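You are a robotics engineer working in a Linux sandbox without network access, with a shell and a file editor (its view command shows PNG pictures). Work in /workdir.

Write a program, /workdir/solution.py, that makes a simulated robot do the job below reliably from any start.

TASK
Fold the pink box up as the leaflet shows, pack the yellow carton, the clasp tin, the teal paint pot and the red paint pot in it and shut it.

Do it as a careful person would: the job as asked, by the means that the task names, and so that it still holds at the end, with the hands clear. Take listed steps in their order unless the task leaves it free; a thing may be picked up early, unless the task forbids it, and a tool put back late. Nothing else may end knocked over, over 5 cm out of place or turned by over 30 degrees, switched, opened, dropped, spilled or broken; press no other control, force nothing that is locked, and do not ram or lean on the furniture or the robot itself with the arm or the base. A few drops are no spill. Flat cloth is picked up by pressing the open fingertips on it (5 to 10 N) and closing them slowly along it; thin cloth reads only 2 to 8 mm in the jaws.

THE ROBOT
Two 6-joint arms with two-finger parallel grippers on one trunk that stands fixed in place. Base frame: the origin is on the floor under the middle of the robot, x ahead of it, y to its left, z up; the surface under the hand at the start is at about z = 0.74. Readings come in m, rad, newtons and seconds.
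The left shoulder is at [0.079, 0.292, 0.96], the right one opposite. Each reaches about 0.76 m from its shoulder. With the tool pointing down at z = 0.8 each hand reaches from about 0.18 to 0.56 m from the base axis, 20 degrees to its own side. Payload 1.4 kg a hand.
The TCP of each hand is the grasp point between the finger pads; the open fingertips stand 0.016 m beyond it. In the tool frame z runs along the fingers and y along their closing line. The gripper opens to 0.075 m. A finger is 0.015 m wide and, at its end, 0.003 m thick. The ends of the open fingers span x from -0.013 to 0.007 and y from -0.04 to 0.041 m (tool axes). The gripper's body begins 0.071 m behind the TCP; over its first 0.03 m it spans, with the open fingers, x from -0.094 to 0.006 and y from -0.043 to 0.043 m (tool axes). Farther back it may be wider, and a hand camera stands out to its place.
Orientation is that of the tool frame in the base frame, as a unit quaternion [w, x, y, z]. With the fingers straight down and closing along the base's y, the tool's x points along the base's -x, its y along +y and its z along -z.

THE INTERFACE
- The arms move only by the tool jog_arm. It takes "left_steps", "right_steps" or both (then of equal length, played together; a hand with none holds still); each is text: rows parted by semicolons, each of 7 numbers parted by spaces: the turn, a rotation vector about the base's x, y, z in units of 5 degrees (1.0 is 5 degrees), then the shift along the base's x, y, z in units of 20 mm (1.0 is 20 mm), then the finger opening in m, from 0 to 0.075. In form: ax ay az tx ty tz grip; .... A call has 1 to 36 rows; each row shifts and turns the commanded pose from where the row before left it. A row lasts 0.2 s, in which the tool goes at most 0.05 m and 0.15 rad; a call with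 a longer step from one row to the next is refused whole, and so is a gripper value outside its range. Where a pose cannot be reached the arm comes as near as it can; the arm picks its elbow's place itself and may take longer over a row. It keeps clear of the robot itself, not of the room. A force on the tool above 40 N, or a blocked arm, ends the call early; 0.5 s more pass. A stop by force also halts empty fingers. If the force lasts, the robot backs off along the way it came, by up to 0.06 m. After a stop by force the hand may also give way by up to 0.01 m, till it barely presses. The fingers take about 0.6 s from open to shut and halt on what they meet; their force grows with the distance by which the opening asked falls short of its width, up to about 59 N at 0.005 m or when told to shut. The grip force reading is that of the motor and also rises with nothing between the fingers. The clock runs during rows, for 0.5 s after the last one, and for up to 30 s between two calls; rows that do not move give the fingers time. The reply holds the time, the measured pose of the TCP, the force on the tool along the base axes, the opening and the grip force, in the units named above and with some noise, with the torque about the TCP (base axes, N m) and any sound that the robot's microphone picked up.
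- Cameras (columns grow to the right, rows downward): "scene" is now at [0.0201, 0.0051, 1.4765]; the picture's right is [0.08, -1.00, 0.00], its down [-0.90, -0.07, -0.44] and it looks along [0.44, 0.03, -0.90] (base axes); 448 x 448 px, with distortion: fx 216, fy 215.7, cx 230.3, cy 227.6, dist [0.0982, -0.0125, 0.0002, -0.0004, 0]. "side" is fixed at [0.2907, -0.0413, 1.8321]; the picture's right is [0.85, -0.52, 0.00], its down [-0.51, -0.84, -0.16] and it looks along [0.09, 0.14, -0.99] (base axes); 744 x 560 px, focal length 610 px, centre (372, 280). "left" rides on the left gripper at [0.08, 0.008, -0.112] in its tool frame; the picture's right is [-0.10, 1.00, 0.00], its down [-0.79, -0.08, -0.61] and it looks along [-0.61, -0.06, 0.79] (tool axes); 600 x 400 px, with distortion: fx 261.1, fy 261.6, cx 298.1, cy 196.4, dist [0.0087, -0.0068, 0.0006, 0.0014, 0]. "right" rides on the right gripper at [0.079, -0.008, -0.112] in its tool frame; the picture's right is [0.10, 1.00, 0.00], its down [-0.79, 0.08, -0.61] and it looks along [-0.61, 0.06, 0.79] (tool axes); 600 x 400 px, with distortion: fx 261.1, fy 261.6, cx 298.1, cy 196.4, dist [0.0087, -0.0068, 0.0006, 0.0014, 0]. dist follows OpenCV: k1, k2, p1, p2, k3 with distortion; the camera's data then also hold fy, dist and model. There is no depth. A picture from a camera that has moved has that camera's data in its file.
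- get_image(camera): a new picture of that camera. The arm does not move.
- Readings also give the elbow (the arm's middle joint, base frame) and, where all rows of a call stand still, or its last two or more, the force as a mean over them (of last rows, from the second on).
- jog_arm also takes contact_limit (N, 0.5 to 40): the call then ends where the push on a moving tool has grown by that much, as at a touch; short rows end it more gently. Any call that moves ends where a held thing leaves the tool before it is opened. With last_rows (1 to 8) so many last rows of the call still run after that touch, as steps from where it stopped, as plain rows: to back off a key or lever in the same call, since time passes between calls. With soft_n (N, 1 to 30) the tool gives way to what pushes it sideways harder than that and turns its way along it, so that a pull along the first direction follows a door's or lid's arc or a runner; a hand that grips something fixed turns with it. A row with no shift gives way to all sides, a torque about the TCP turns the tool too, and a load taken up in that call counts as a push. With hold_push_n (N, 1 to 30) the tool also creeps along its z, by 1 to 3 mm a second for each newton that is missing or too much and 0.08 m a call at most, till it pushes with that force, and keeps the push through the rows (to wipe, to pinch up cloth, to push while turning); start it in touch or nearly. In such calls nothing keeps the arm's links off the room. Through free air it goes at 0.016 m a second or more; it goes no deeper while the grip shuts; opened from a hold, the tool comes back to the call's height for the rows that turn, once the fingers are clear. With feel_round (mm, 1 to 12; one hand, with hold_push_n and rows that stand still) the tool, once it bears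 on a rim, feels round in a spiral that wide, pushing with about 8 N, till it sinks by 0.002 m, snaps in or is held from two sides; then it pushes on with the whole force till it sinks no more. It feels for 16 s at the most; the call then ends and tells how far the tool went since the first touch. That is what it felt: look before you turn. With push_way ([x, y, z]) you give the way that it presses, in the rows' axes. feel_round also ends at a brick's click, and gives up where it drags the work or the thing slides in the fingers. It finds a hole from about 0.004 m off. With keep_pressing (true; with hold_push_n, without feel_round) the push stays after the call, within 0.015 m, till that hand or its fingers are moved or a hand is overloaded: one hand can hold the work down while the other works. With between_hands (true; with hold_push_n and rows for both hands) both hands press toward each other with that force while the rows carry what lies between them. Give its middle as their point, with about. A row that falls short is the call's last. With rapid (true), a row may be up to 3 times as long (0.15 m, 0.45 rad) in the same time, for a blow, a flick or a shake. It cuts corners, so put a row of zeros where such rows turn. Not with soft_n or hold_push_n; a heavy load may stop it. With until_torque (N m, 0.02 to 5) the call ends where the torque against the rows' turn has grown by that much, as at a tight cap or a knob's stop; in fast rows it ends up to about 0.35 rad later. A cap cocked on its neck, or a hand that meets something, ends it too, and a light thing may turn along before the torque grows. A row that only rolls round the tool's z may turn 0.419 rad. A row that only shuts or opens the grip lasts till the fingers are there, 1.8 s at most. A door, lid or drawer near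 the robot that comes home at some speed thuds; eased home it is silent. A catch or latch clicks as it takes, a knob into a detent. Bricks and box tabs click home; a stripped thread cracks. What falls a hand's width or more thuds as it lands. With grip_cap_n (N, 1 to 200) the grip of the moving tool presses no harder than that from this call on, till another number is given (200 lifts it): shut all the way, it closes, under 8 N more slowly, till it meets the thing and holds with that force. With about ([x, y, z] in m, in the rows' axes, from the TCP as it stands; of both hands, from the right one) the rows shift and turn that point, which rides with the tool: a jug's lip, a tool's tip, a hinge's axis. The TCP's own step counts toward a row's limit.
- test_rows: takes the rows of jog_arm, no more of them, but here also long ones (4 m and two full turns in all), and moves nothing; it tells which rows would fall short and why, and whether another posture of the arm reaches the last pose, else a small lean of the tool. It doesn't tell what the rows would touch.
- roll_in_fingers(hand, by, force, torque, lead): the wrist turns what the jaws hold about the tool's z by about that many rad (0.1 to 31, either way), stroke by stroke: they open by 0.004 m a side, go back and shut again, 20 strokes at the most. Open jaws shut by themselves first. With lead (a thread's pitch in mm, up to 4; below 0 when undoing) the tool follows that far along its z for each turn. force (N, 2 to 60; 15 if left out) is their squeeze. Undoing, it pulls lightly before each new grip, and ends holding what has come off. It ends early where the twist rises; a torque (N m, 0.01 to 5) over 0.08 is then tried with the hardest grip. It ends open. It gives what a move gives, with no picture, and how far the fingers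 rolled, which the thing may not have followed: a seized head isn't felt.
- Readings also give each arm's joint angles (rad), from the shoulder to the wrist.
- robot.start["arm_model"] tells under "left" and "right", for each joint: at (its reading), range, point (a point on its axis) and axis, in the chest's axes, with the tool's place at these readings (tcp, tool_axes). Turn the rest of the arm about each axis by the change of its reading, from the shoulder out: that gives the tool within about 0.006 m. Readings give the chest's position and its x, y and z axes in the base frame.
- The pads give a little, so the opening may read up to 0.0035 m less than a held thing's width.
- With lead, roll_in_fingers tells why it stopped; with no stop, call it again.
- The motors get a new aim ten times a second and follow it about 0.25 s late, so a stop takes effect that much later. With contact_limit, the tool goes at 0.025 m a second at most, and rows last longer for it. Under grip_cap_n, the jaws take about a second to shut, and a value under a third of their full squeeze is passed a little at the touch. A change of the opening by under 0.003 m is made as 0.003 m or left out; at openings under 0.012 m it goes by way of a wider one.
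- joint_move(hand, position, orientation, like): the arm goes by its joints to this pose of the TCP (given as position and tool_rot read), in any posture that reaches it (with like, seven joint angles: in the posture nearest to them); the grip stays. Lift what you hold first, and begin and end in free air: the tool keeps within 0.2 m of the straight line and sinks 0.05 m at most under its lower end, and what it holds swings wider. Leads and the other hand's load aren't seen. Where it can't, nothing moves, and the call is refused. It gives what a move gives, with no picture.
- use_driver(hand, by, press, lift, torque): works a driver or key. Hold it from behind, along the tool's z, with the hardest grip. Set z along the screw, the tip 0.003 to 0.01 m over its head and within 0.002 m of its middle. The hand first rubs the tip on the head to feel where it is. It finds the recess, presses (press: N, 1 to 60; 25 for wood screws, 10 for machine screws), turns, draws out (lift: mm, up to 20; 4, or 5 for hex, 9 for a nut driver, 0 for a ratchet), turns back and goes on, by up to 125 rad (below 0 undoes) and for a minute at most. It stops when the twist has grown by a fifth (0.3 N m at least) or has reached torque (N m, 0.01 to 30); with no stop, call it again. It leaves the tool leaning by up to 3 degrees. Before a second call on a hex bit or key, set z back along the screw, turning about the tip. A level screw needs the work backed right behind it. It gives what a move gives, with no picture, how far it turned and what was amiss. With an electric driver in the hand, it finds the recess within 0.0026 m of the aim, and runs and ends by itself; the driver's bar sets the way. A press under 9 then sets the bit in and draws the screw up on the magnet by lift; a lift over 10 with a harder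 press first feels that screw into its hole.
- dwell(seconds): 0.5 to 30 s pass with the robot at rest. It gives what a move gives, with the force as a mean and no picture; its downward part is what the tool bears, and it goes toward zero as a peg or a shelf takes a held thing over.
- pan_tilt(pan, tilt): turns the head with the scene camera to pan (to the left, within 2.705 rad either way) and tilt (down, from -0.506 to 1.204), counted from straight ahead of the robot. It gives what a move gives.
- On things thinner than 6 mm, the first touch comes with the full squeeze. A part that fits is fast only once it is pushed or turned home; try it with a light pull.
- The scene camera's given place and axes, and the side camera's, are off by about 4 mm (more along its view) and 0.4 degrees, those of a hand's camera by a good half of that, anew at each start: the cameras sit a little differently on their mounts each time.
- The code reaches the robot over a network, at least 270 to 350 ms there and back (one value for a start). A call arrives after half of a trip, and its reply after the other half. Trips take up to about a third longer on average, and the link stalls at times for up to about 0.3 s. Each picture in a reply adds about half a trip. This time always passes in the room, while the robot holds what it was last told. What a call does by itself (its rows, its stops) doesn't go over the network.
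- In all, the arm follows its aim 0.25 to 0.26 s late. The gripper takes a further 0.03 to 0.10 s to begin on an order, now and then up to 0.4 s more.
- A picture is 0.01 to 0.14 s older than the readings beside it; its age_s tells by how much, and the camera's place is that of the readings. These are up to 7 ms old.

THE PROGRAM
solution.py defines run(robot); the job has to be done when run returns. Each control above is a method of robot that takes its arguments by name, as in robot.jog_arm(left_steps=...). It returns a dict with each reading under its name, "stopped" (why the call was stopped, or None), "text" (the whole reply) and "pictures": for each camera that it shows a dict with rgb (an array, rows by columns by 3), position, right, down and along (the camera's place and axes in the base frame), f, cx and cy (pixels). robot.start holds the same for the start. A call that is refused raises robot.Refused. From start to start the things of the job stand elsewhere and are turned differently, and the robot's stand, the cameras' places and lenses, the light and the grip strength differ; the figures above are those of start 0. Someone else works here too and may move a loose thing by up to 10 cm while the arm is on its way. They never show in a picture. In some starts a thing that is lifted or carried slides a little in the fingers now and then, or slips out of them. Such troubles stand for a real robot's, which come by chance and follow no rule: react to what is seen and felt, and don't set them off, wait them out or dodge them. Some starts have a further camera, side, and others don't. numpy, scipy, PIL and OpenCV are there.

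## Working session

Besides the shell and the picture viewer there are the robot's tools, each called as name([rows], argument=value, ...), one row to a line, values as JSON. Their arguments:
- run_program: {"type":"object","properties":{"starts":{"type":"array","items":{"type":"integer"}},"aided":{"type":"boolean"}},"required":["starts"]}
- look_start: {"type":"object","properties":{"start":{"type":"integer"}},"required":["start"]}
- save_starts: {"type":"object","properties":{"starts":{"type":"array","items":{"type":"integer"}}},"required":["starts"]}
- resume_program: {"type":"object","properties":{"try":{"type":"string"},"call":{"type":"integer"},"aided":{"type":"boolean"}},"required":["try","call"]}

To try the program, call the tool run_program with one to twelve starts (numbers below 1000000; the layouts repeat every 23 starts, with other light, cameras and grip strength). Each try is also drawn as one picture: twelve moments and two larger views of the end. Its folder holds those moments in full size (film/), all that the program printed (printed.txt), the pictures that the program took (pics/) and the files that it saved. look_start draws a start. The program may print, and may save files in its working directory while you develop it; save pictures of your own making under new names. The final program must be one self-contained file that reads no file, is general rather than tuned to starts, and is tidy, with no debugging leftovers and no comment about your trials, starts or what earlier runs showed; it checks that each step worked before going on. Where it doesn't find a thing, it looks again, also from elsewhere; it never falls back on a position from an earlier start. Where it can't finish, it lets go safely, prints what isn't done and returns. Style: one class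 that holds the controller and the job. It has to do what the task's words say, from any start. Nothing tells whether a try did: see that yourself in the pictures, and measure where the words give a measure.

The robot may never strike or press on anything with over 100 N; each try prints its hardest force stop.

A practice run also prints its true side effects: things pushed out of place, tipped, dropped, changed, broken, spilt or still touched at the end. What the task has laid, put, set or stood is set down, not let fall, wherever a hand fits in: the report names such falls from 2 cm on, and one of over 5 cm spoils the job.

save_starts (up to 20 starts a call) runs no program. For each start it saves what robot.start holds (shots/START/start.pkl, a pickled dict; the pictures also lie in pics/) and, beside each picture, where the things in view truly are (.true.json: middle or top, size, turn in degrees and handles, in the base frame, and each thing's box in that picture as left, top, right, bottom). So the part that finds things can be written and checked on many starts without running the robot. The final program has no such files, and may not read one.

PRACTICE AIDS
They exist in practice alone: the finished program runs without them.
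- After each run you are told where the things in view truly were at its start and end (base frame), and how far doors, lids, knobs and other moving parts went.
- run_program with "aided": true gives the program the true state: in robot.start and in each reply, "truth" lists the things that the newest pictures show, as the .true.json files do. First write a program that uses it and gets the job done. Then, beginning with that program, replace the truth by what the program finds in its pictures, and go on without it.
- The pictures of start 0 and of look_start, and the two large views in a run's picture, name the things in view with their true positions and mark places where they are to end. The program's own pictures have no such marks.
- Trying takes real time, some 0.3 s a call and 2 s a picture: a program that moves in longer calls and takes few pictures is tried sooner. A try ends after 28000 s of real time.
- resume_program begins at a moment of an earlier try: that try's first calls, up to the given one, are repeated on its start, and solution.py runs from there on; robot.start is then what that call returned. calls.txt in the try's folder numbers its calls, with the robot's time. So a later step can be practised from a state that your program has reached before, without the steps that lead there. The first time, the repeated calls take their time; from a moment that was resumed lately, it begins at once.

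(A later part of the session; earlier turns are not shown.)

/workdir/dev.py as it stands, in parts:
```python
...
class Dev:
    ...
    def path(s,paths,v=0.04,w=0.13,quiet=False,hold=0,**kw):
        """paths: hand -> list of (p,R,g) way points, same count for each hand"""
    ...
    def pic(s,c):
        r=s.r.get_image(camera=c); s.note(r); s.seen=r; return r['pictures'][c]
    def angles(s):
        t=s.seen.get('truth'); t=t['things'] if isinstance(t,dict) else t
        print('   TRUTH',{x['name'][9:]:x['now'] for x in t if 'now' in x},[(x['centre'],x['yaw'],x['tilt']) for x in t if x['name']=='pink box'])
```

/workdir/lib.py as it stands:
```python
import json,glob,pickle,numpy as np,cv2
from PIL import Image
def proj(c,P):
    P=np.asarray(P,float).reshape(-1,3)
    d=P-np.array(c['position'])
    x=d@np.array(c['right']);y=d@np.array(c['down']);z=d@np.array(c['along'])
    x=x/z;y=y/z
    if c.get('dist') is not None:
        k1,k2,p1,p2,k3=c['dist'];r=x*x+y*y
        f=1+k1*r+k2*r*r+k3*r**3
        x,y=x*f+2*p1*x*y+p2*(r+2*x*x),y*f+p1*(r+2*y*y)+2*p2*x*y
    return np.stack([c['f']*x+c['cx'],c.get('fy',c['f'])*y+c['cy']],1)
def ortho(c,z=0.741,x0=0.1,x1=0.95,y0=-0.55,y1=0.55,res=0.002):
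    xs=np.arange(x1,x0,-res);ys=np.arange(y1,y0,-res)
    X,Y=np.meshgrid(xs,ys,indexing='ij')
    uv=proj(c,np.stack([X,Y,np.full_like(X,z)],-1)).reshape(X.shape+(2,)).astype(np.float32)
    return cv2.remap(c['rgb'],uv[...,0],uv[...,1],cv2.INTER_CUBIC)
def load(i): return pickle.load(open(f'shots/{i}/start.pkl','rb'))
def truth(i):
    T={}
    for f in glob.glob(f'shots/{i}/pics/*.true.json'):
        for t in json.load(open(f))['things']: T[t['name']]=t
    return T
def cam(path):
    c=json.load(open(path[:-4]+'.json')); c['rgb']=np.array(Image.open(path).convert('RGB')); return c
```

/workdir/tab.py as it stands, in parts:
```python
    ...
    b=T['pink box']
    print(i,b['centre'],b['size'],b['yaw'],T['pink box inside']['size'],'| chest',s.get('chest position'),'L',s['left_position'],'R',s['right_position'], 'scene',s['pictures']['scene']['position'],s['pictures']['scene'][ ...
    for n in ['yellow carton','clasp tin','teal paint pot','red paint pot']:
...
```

```bash
cd /workdir; cat > mont.py <<'E'
import sys,glob,os
from PIL import Image,ImageDraw
def last(): return sorted(glob.glob('/workdir/runs/*'))[-1]
def mont(files,cols=3,w=600,out='/workdir/v/m.png',flip=True):
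    ims=[]
    for f in files:
        im=Image.open(f).convert('RGB')
        if flip and ('left' in os.path.basename(f) or 'right' in os.path.basename(f)): im=im.rotate(180)
        im=im.resize((w,int(im.height*w/im.width)),Image.LANCZOS)
        ImageDraw.Draw(im).text((3,3),os.path.basename(f),fill=(255,255,0)); ims.append(im)
    rows=[ims[i:i+cols] for i in range(0,len(ims),cols)]
    W=Image.new('RGB',(cols*w,sum(max(i.height for i in r) for r in rows)));y=0
    for r in rows:
        for k,i in enumerate(r): W.paste(i,(k*w,y))
        y+=max(i.height for i in r)
    W.save(out)
if __name__=='__main__':
    import argparse
    a=argparse.ArgumentParser();a.add_argument('-r',default=None);a.add_argument('-c',type=int,default=3);a.add_argument('-w',type=int,default=600);a.add_argument('-p',default='*');a.add_argument('-s',default=':');a.add_argument('-o',default='m');a=a.parse_args()
    r=glob.glob(f'/workdir/runs/{a.r}*')[0] if a.r else last()
    fs=[f for f in sorted(glob.glob(f'{r}/pics/{a.p}.png')) if not os.path.basename(f).startswith('000')]
    fs=eval(f'fs[{a.s}]'); print(r,len(fs)); mont(fs,a.c,a.w,f'/workdir/v/{a.o}.png')
E
cat $(ls -d runs/* | tail -1)/printed.txt; python3 mont.py -s :3 -c 2 -w 900 -o a; python3 mont.py -s 3:10 -o b;  python3 mont.py -s 10: -o c
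```

```text
t1.9 l at [0.3302 0.2514 0.9525] err mm [0.2 1.4 2.5] deg [0.  0.  0.2] F [-0.5  0.   1.8] w 0.075 
t1.9 r at [ 0.3499 -0.2475  0.9486] err mm [-0.1  2.5 -1.4] deg [0.2 0.1 0.1] F [-4.6 -1.1 -1.1] w 0.075 
t3.0 r at [ 0.3512 -0.2478  0.9494] err mm [ 0.2  2.2 -0.6] deg [ 0.2 -0.1  0.1] F [-4.5 -0.8 -1. ] w 0.075 
t4.0 r at [ 0.3528 -0.2479  0.9494] err mm [ 0.8  2.1 -0.6] deg [ 0.2 -0.1  0.1] F [-4.  -0.8 -0.6] w 0.075 
t5.0 r at [ 0.3528 -0.2483  0.9493] err mm [-0.2  1.7 -0.7] deg [ 0.2 -0.1  0. ] F [-0.2  1.2  1.1] w 0.075 
t6.0 r at [ 0.3535 -0.2483  0.9494] err mm [-0.5  1.7 -0.6] deg [ 0.1 -0.1  0. ] F [-3.8 -0.2 -1.3] w 0.075 
t7.1 r at [ 0.355  -0.2484  0.9493] err mm [ 0.   1.6 -0.7] deg [ 0.1 -0.1 -0.1] F [-3.9 -0.2 -1.8] w 0.075 
t8.1 r at [ 0.3551 -0.2484  0.9494] err mm [ 0.1  1.6 -0.6] deg [ 0.1 -0.1 -0.1] F [-3.9 -0.7 -0.4] w 0.075 
t9.2 r at [ 0.3552 -0.2484  0.9494] err mm [ 0.2  1.6 -0.6] deg [ 0.1 -0.1 -0.1] F [-3.9 -0.6 -0.5] w 0.075 
t10.2 r at [ 0.3552 -0.2484  0.9494] err mm [ 0.2  1.6 -0.6] deg [ 0.1 -0.1 -0.1] F [-3.4  0.  -0.9] w 0.075 
t13.0 r at [ 0.6979 -0.0546  0.9224] err mm [-2.1 -4.6  2.4] deg [ 0.  -0.1 -0.2] F [-2.7 -1.5  0.9] w 0.075 
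t14.9 r at [ 0.7109 -0.0612  0.9661] err mm [ 0.9 -1.2 -3.9] deg [-0.7  0.2 -0.4] F [ 6.3  1.9 -0.2] w 0.075 
t17.3 r at [ 0.7091 -0.0604  0.973 ] err mm [-0.9 -0.4  3. ] deg [-0.2 -0.5  0.3] F [-9.1 -4.7  0.9] w 0.075 
t20.6 r at [ 0.4531 -0.149   0.9004] err mm [3.1 1.  0.4] deg [-0.  -0.4  0.2] F [3.6 2.1 0.5] w 0.075 
t22.2 r at [ 0.449  -0.0029  0.8834] err mm [-1.  -2.9  3.4] deg [ 0.1 -0.3  0.1] F [-6.9 -6.1 -1.5] w 0.075 
t24.2 r at [0.5492 0.0299 0.8533] err mm [-0.8 -0.1  3.3] deg [ 0.2 -0.  -0.2] F [-8.6 -8.  -2.1] w 0.075 
t26.3 r at [ 0.6196 -0.0019  0.8473] err mm [-0.4 -1.9 -2.7] deg [-0.2  0.4 -0.3] F [ 2.5  0.9 -0.7] w 0.075 
t28.8 r at [0.42   0.0297 0.8213] err mm [ 0.  -0.3  1.3] deg [-0.1 -0.5  0.5] F [ 3.2  3.5 -1. ] w 0.075 
t31.6 r at [ 0.399  -0.0488  0.7986] err mm [-1.   1.2 -1.4] deg [-0.  -0.3 -0.1] F [ 2.9  4.1 -0.3] w 0.075 
t35.1 r at [0.3524 0.0315 0.8282] err mm [ 2.4  1.5 -1.8] deg [-0.3  0.2  0.5] F [ 4.6  2.5 -1.2] w 0.075 
t39.9 r at [0.3498 0.0297 0.8282] err mm [-0.2 -0.3 -1.8] deg [-0.  -0.2 -0.2] F [ 6.6  6.5 -0.6] w 0.075 
t43.8 r at [ 0.3502 -0.0575  0.8976] err mm [ 0.2  2.5 -2.4] deg [-0.1 -0.1  0.5] F [6.6 4.9 0.5] w 0.075 
t47.4 l at [0.3486 0.1216 0.8804] err mm [-1.4  1.6  0.4] deg [ 0.2 -0.1  0.6] F [-2.   0.7  2.2] w 0.075 
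t49.2 r at [ 0.3492 -0.0415  0.859 ] err mm [-0.8 -1.5 -1. ] deg [-0.2  0.   0.5] F [-3.4 -2.5  0.8] w 0.075 
t52.5 r at [ 0.3512 -0.0395  0.8597] err mm [ 1.2  0.5 -0.3] deg [ 0.1 -0.3 -0.3] F [-0.3 -0.3  0.4] w 0.075 
t55.9 r at [ 0.3507 -0.0397  0.8584] err mm [ 0.7  0.3 -1.6] deg [-0.1  0.1  0. ] F [ 1.6  0.4 -0.7] w 0.075 
t59.2 r at [ 0.3505 -0.0403  0.8592] err mm [ 0.5 -0.3 -0.8] deg [-0.   0.3 -0.1] F [ 2.8  3.4 -0.5] w 0.075 
t65.4 r at [ 0.3492 -0.0388  0.8587] err mm [-0.8  1.2 -1.3] deg [-0.3  0.1  0.5] F [ 4.2  3.4 -0.2] w 0.0 
t68.7 r at [ 0.3496 -0.0386  0.8587] err mm [-0.4  1.4 -1.3] deg [-0.1 -0.1 -0.2] F [2.9 2.3 0.3] w 0.0 
t72.0 r at [ 0.3496 -0.0386  0.8584] err mm [-0.4  1.4 -1.6] deg [-0.1  0.1 -0.3] F [-1.3 -1.1 -1. ] w 0.0 
t75.4 r at [ 0.3491 -0.04    0.8588] err mm [-0.9  0.  -1.2] deg [-0.2  0.2 -0.4] F [ 3.7  3.3 -0.1] w 0.0 
/workdir/runs/004_start1 3
/workdir/runs/004_start1 7
/workdir/runs/004_start1 10
```

View /workdir/v/a.png

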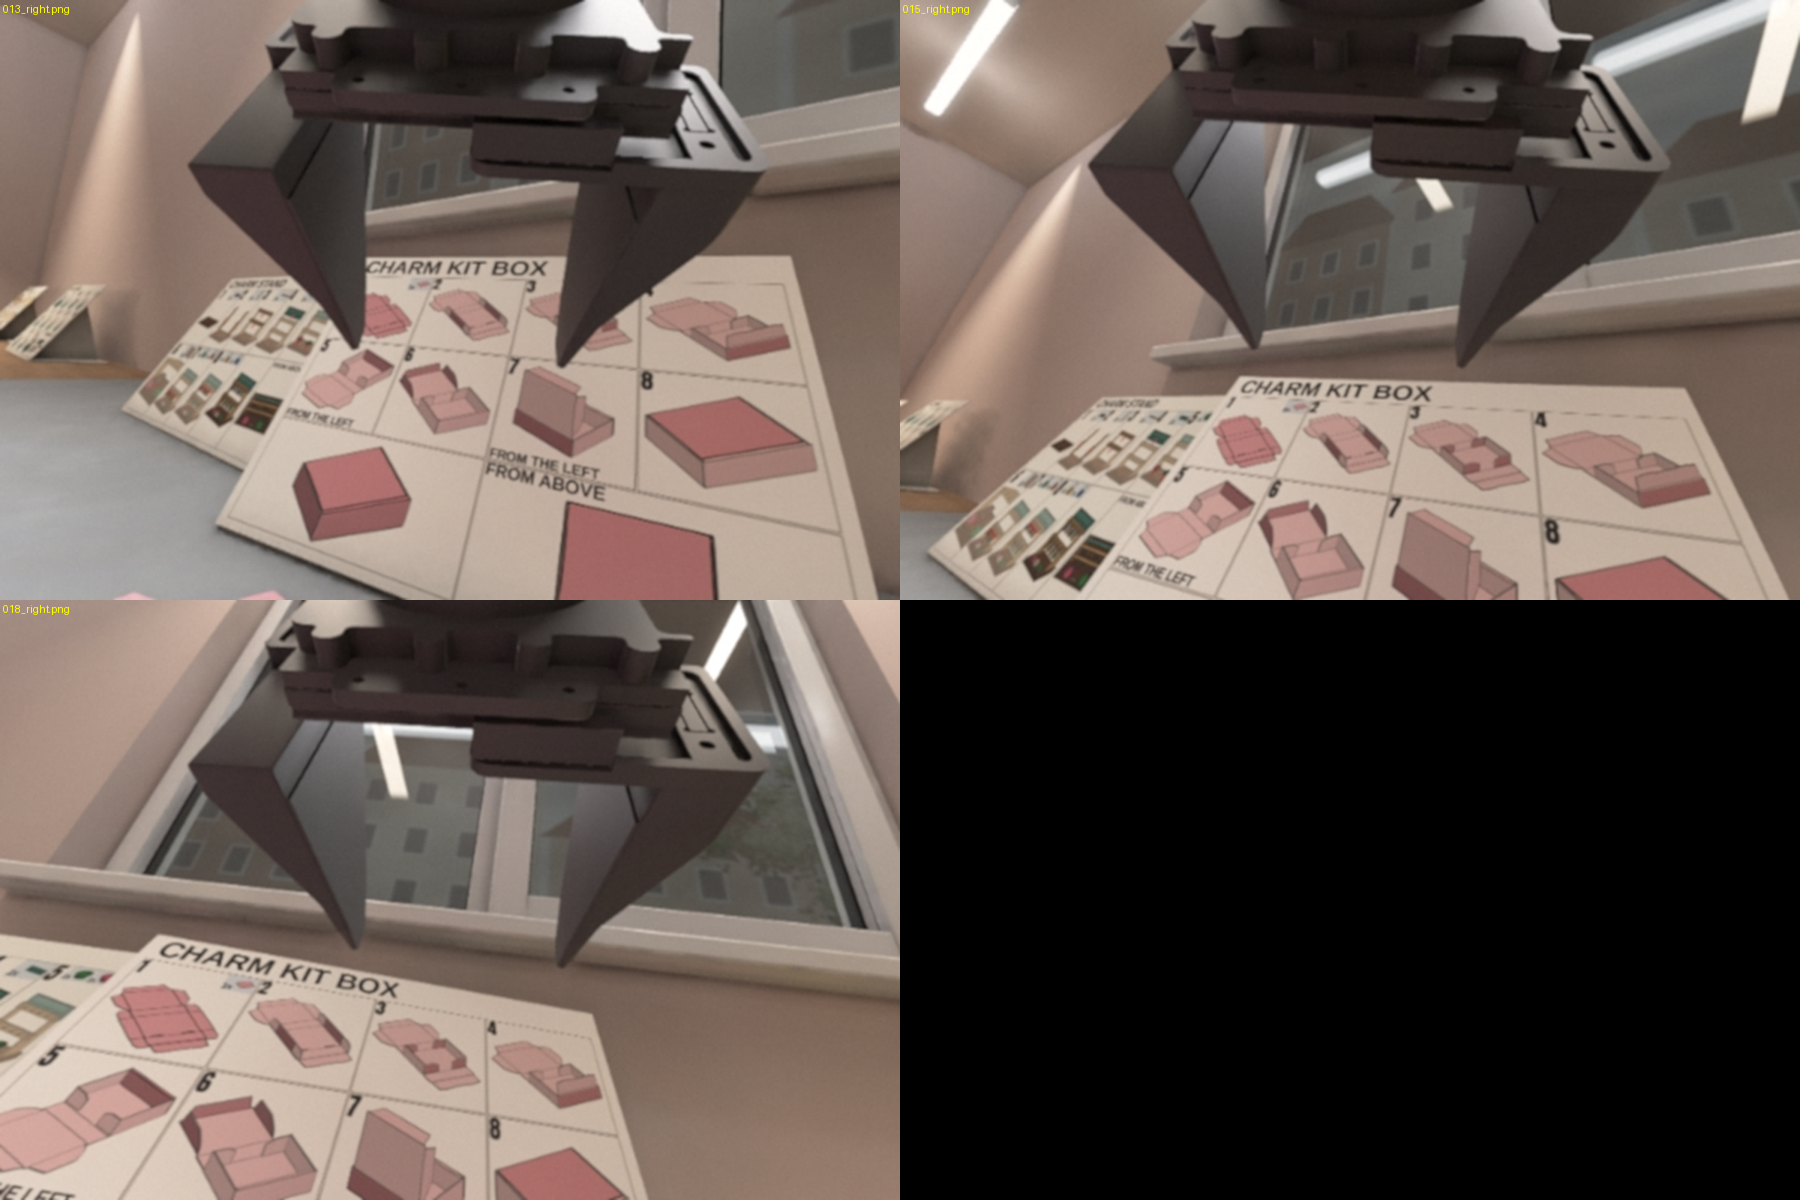

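View /workdir/v/b.png

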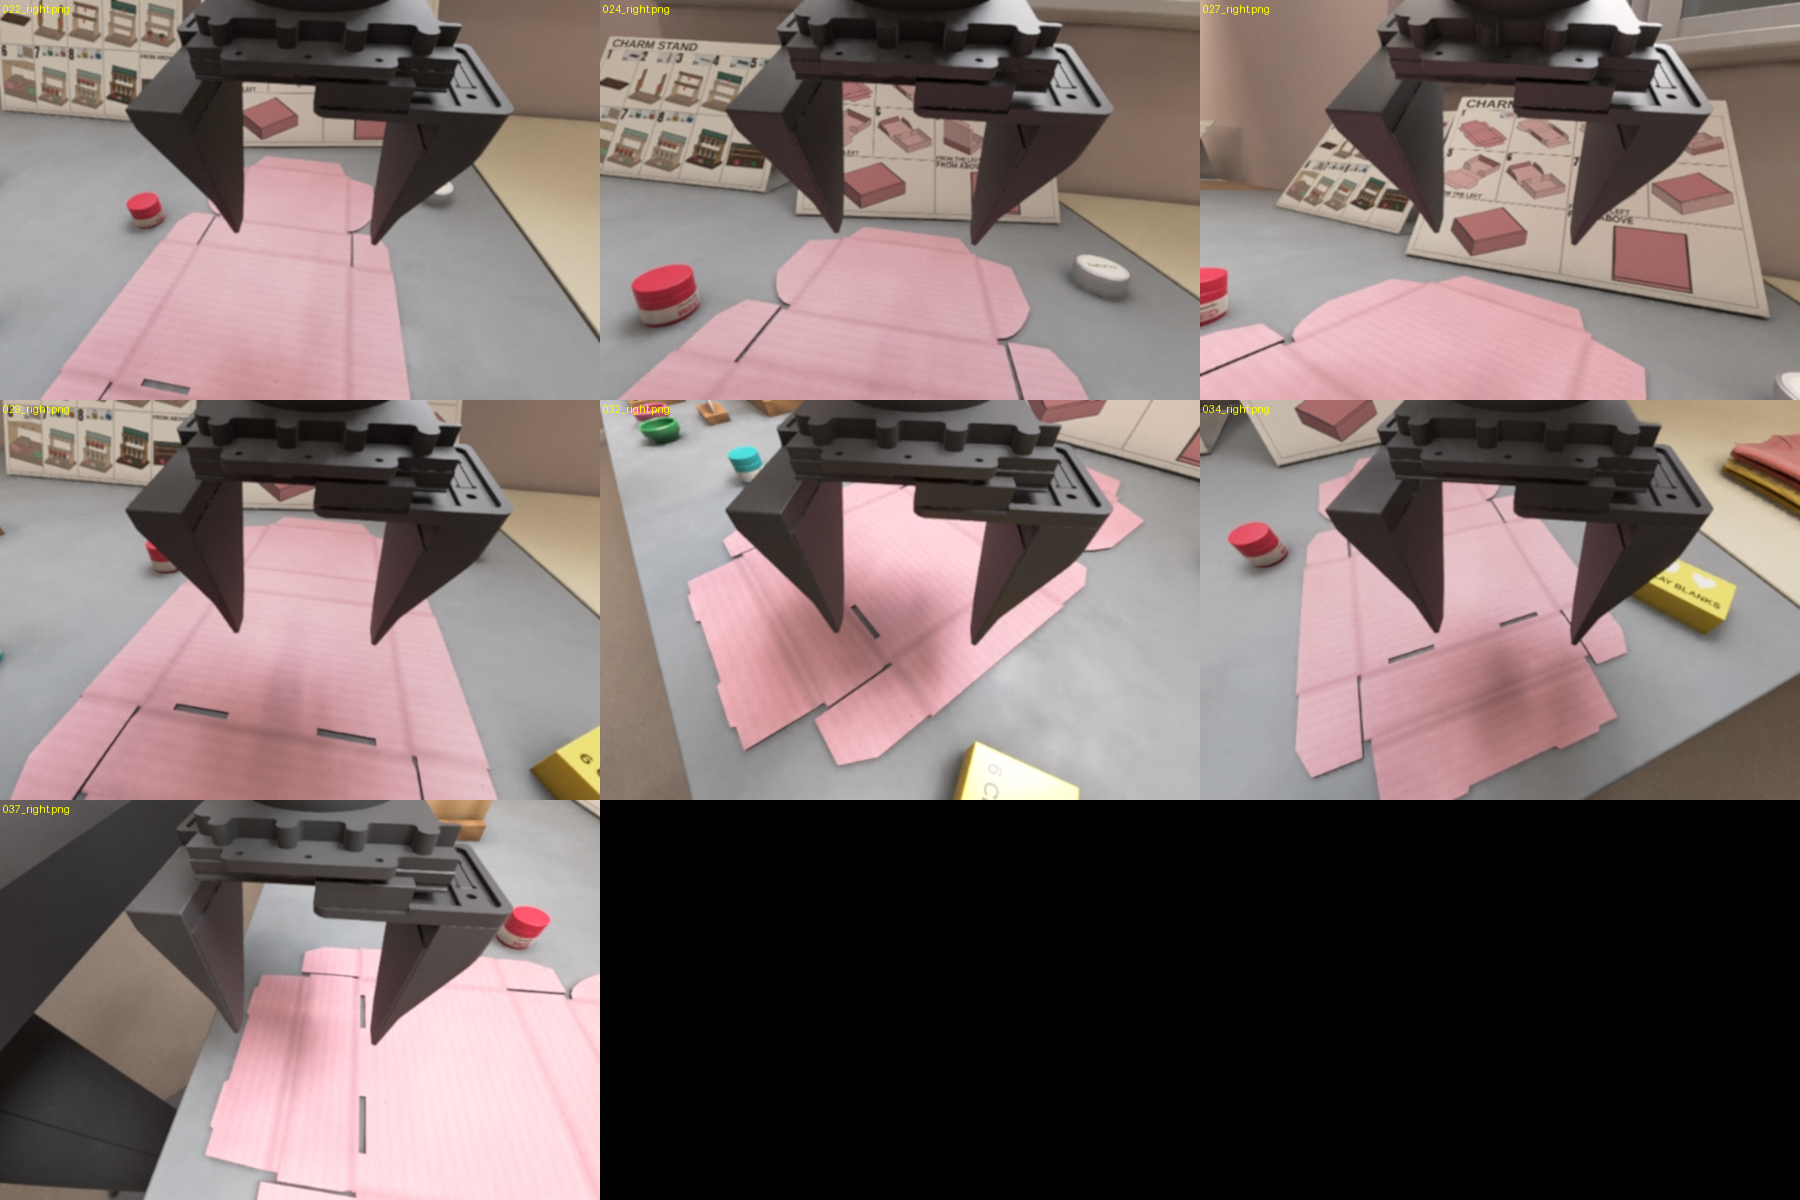

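View /workdir/v/c.png

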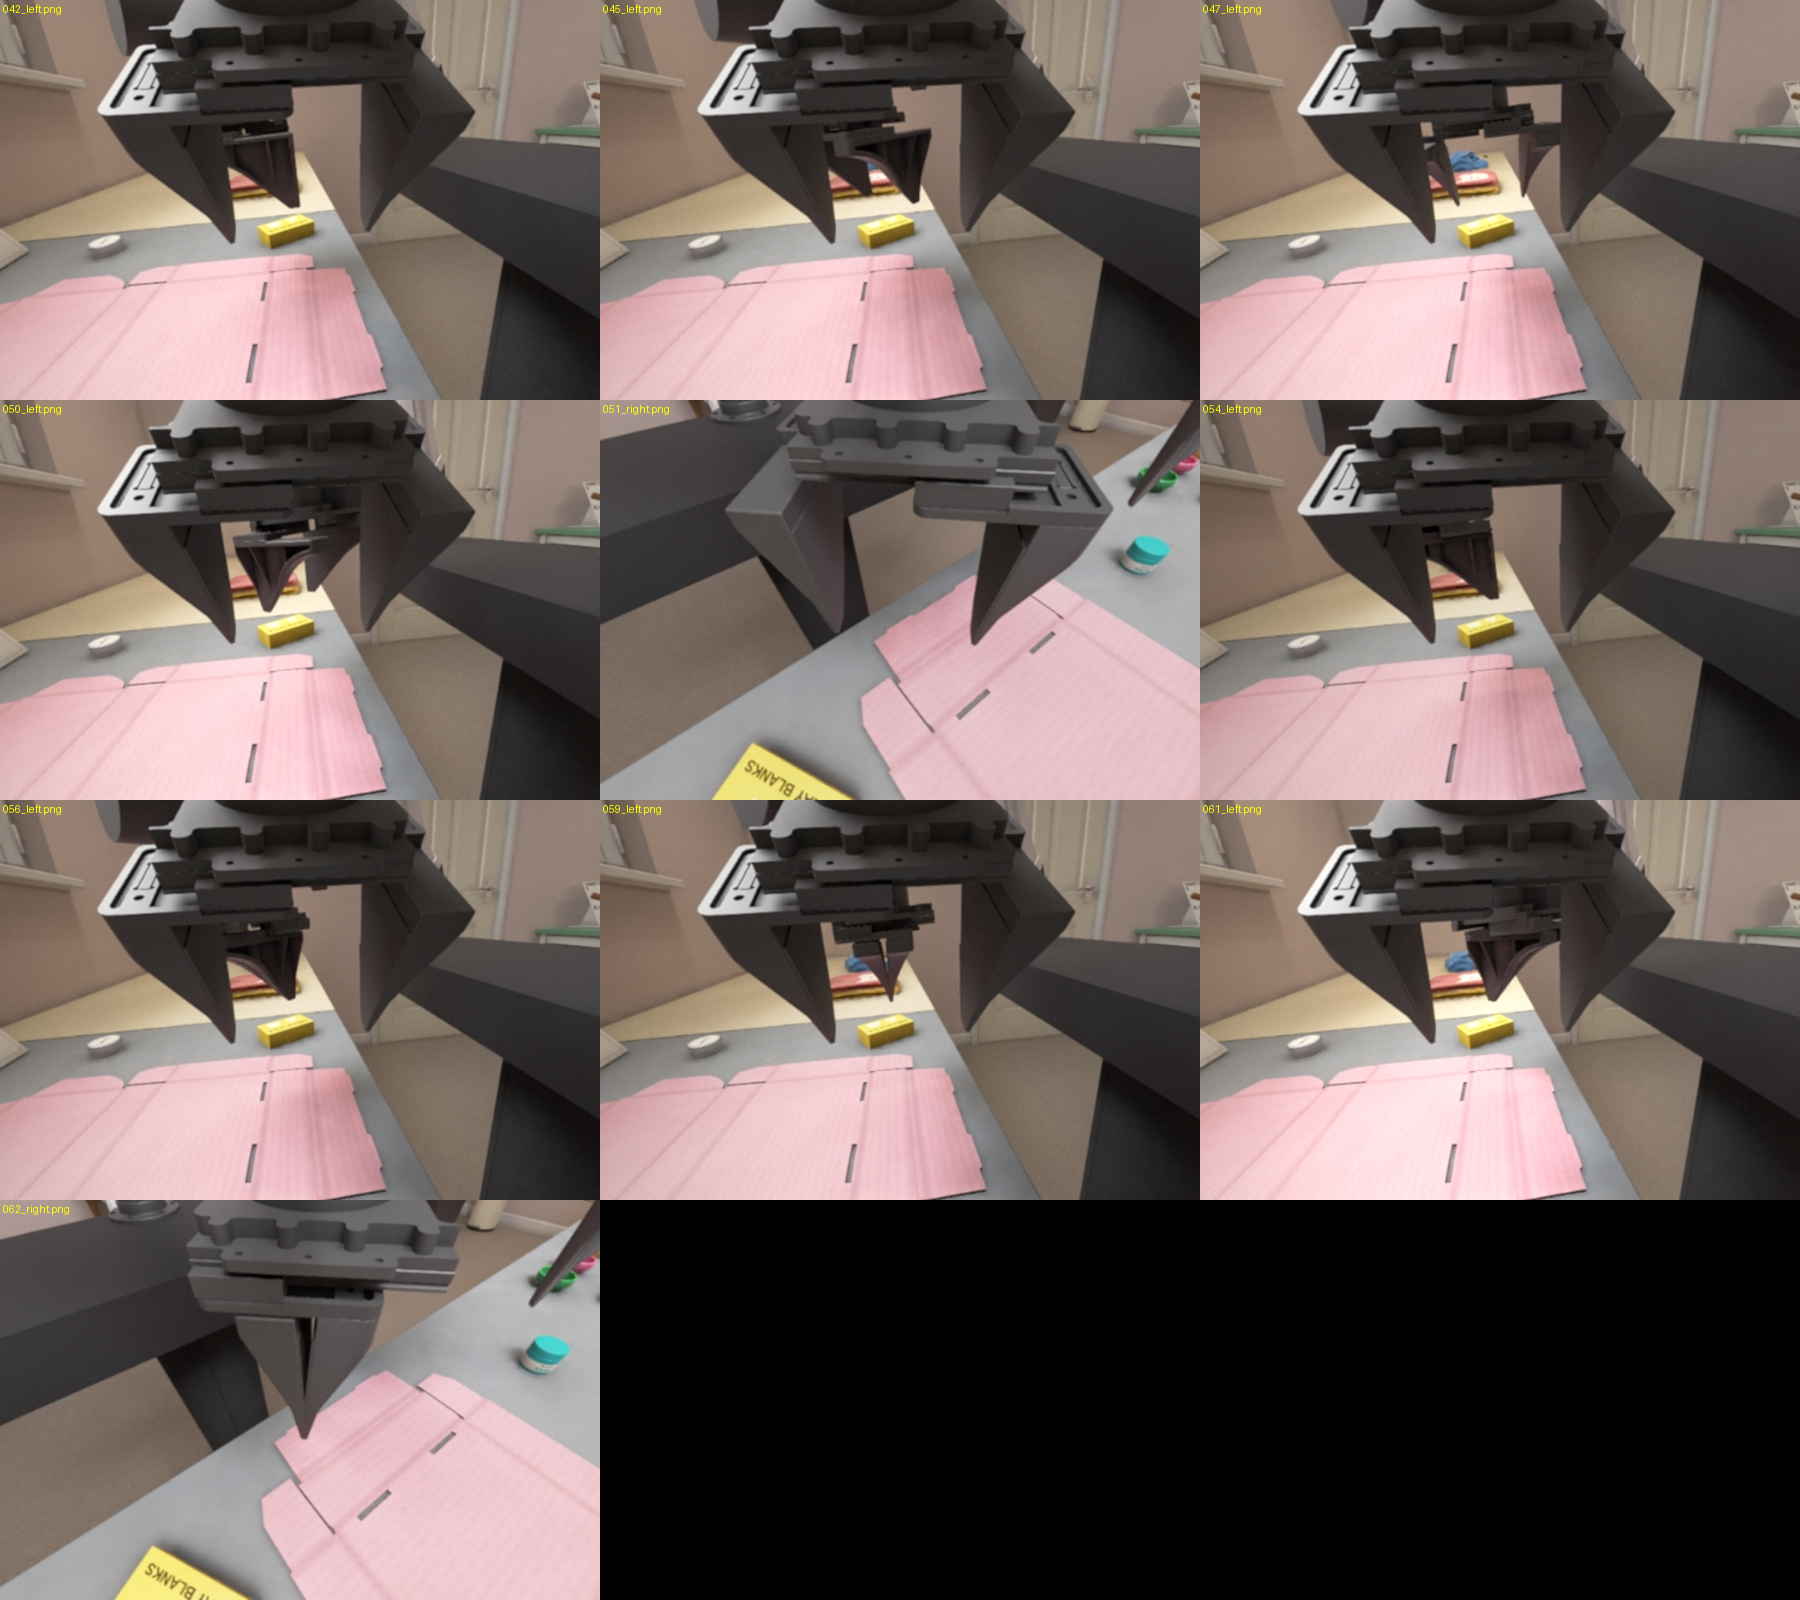

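```bash
cd /workdir; cat > geo.py <<'E'
from lib import *
np.set_printoptions(precision=4,suppress=True,linewidth=200)
acc={}
def boxpose(T):
    b=T['pink box'];a=np.radians(b['yaw'])
    return np.array(b['centre'][:2]),a
res=0.0005
U,V=np.meshgrid(np.arange(-0.16,0.16,res),np.arange(0.31,-0.2,-res))
ims=[]
for i in range(23):
    T=truth(i);c,a=boxpose(T);R=np.array([[np.cos(a),-np.sin(a)],[np.sin(a),np.cos(a)]])
    for n,t in T.items():
        if 'pivot' in t:
            acc.setdefault(n,[]).append(np.r_[(np.array(t['pivot'][:2])-c)@R,(np.array(t['centre'][:2])-c)@R,((np.array(t['handles'][0][:2])-c)@R if 'handles' in t else [0,0]),np.array(t['axis'][:2])@R])
    acc.setdefault('inside',[]).append((np.array(T['pink box inside']['top'][:2])-c)@R)
    if i in (1,5,6,9,13,17,18,20):
        cm=load(i)['pictures']['side']
        P=np.stack([U,V],-1)@R.T+c
        uv=proj(cm,np.concatenate([P,np.full(U.shape+(1,),0.7425)],-1)).reshape(U.shape+(2,)).astype(np.float32)
        ims.append(cv2.remap(cm['rgb'],uv[...,0],uv[...,1],cv2.INTER_CUBIC))
for n,v in acc.items(): print(n,len(v),np.mean(v,0))
def pk(im):
    f=im.astype(np.float32); return np.clip(((f[...,0]-f[...,1])/(f[...,0]+1)-0.04)*8,0,1)
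ref=cv2.GaussianBlur(pk(ims[0]),(0,0),3); out=[];Ws=[]
for im in ims:
    W=np.eye(2,3,dtype=np.float32)
    cv2.findTransformECC(cv2.GaussianBlur(ref,(0,0),8),cv2.GaussianBlur(pk(im),(0,0),8),W,cv2.MOTION_AFFINE)
    cv2.findTransformECC(ref,cv2.GaussianBlur(pk(im),(0,0),3),W,cv2.MOTION_AFFINE)
    Ws.append(np.vstack([W,[0,0,1]]))
M=np.linalg.inv(np.mean(Ws,0))
for im,W in zip(ims,Ws):
    out.append(cv2.warpAffine(im,(W@M)[:2],im.shape[1::-1],flags=cv2.INTER_CUBIC|cv2.WARP_INVERSE_MAP).astype(float))
o=np.mean(out,0); np.save('avg.npy',o)
o=cv2.resize(np.clip((o-100)*1.7,0,255).astype(np.uint8),None,fx=1.5,fy=1.5)
for u in np.arange(-0.14,0.15,0.02):
    x=int((u+0.16)/res*1.5); o[::6,x]=0; cv2.putText(o,'%d'%round(u*1000),(x-12,12),0,0.4,(0,0,0))
for v in np.arange(-0.18,0.31,0.02):
    y=int((0.31-v)/res*1.5); o[y,::6]=0; cv2.putText(o,'%d'%round(v*1000),(0,y),0,0.4,(0,0,0))
Image.fromarray(o).save('v/a.png')
E
python3 geo.py
```

```text
pink box left side 20 [-0.0864 -0.     -0.1092  0.0002  0.      0.      0.0011  1.001 ]
pink box inner wall 19 [-0.0001 -0.1234 -0.0001 -0.1457 -0.0004 -0.1598 -1.0008  0.0017]
pink box wall top 19 [-0.0002 -0.1166 -0.0001 -0.1202  0.      0.     -1.0008  0.0017]
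pink box front wall 18 [-0.0001 -0.0717 -0.0002 -0.0943  0.      0.     -1.0006  0.0014]
pink box right front ear 20 [ 0.1096 -0.0683  0.1089 -0.0969  0.1046 -0.1192 -1.0008  0.0021]
pink box left back ear 17 [-0.1095  0.0684 -0.1088  0.0937 -0.0997  0.1128  1.0006 -0.0012]
pink box left front ear 19 [-0.1098 -0.0681 -0.1091 -0.0966 -0.1    -0.1188 -1.001   0.0016]
pink box right side 16 [ 0.0864 -0.0002  0.1092 -0.0002  0.      0.     -0.0021 -1.0007]
pink box back wall 16 [ 0.      0.0714  0.0001  0.0942  0.      0.      1.001  -0.0012]
pink box left lid wing 8 [-0.0819  0.1833 -0.0989  0.186  -0.1109  0.1964 -0.0005  1.0011]
inside 23 [0.     0.0017]
pink box right back ear 12 [ 0.1097  0.0679  0.109   0.0937  0.1048  0.1127  1.0013 -0.0014]
pink box lid flap 2 [-0.0018  0.2501 -0.0015  0.2678 -0.0018  0.2789  1.0022  0.0068]
pink box lid 2 [-0.0007  0.117  -0.0012  0.1832  0.      0.      1.0022  0.0068]
pink box right lid wing 5 [ 0.0816  0.1832  0.0984  0.1863  0.1104  0.1964  0.0022 -1.0028]
```

View /workdir/v/a.png

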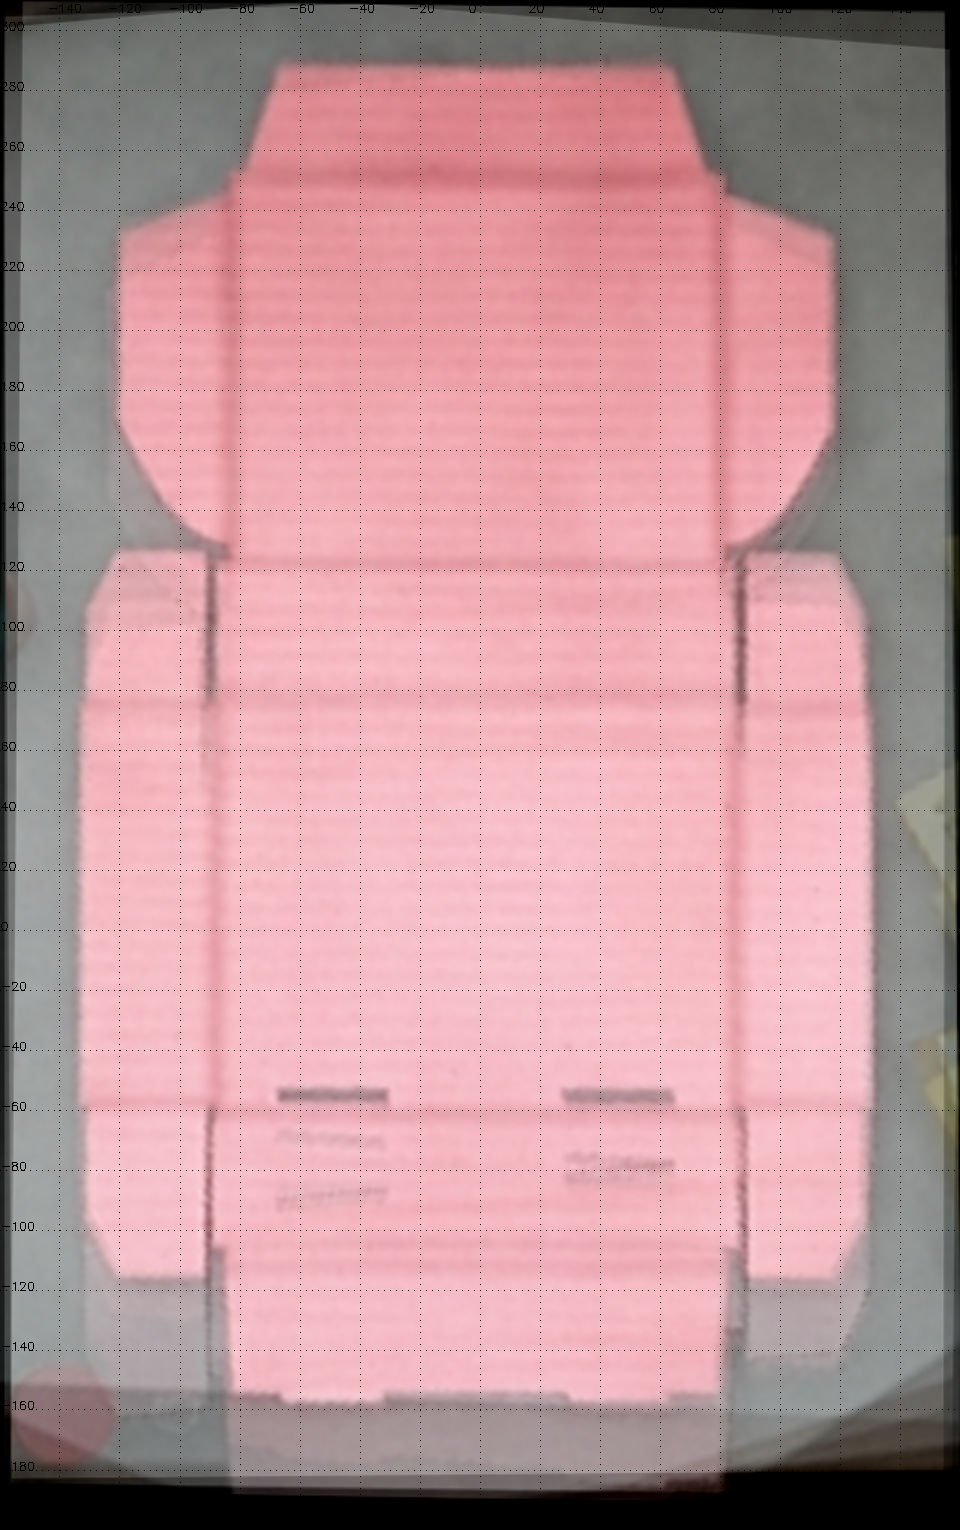

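```bash
cd /workdir; sed -i 's/cv2.MOTION_AFFINE/cv2.MOTION_EUCLIDEAN/g; s/^for n,v in acc.*//; s/if i in (1,5,6,9,13,17,18,20)/if i in (1,5,9,13,17,18,20)/; s/    cv2.findTransformECC(cv2.GaussianBlur(ref.*//; s/^M=np/print(np.array(Ws)[:,:2].reshape(-1,6));M=np/' geo.py; python3 geo.py
```

```text
[[  1.       0.      -0.      -0.       1.       0.    ]
 [  0.9999   0.0154  -3.8214  -0.0154   0.9999  -4.4649]
 [  1.       0.0098   2.2734  -0.0098   1.      -0.5222]
 [  1.       0.0075  -4.4797  -0.0075   1.     -10.3847]
 [  0.9999   0.0124  -5.1263  -0.0124   0.9999 -10.6639]
 [  1.      -0.0044   9.232    0.0044   1.     -21.0997]
 [  0.9999   0.0105 -14.2009  -0.0105   0.9999 -18.4843]]
```

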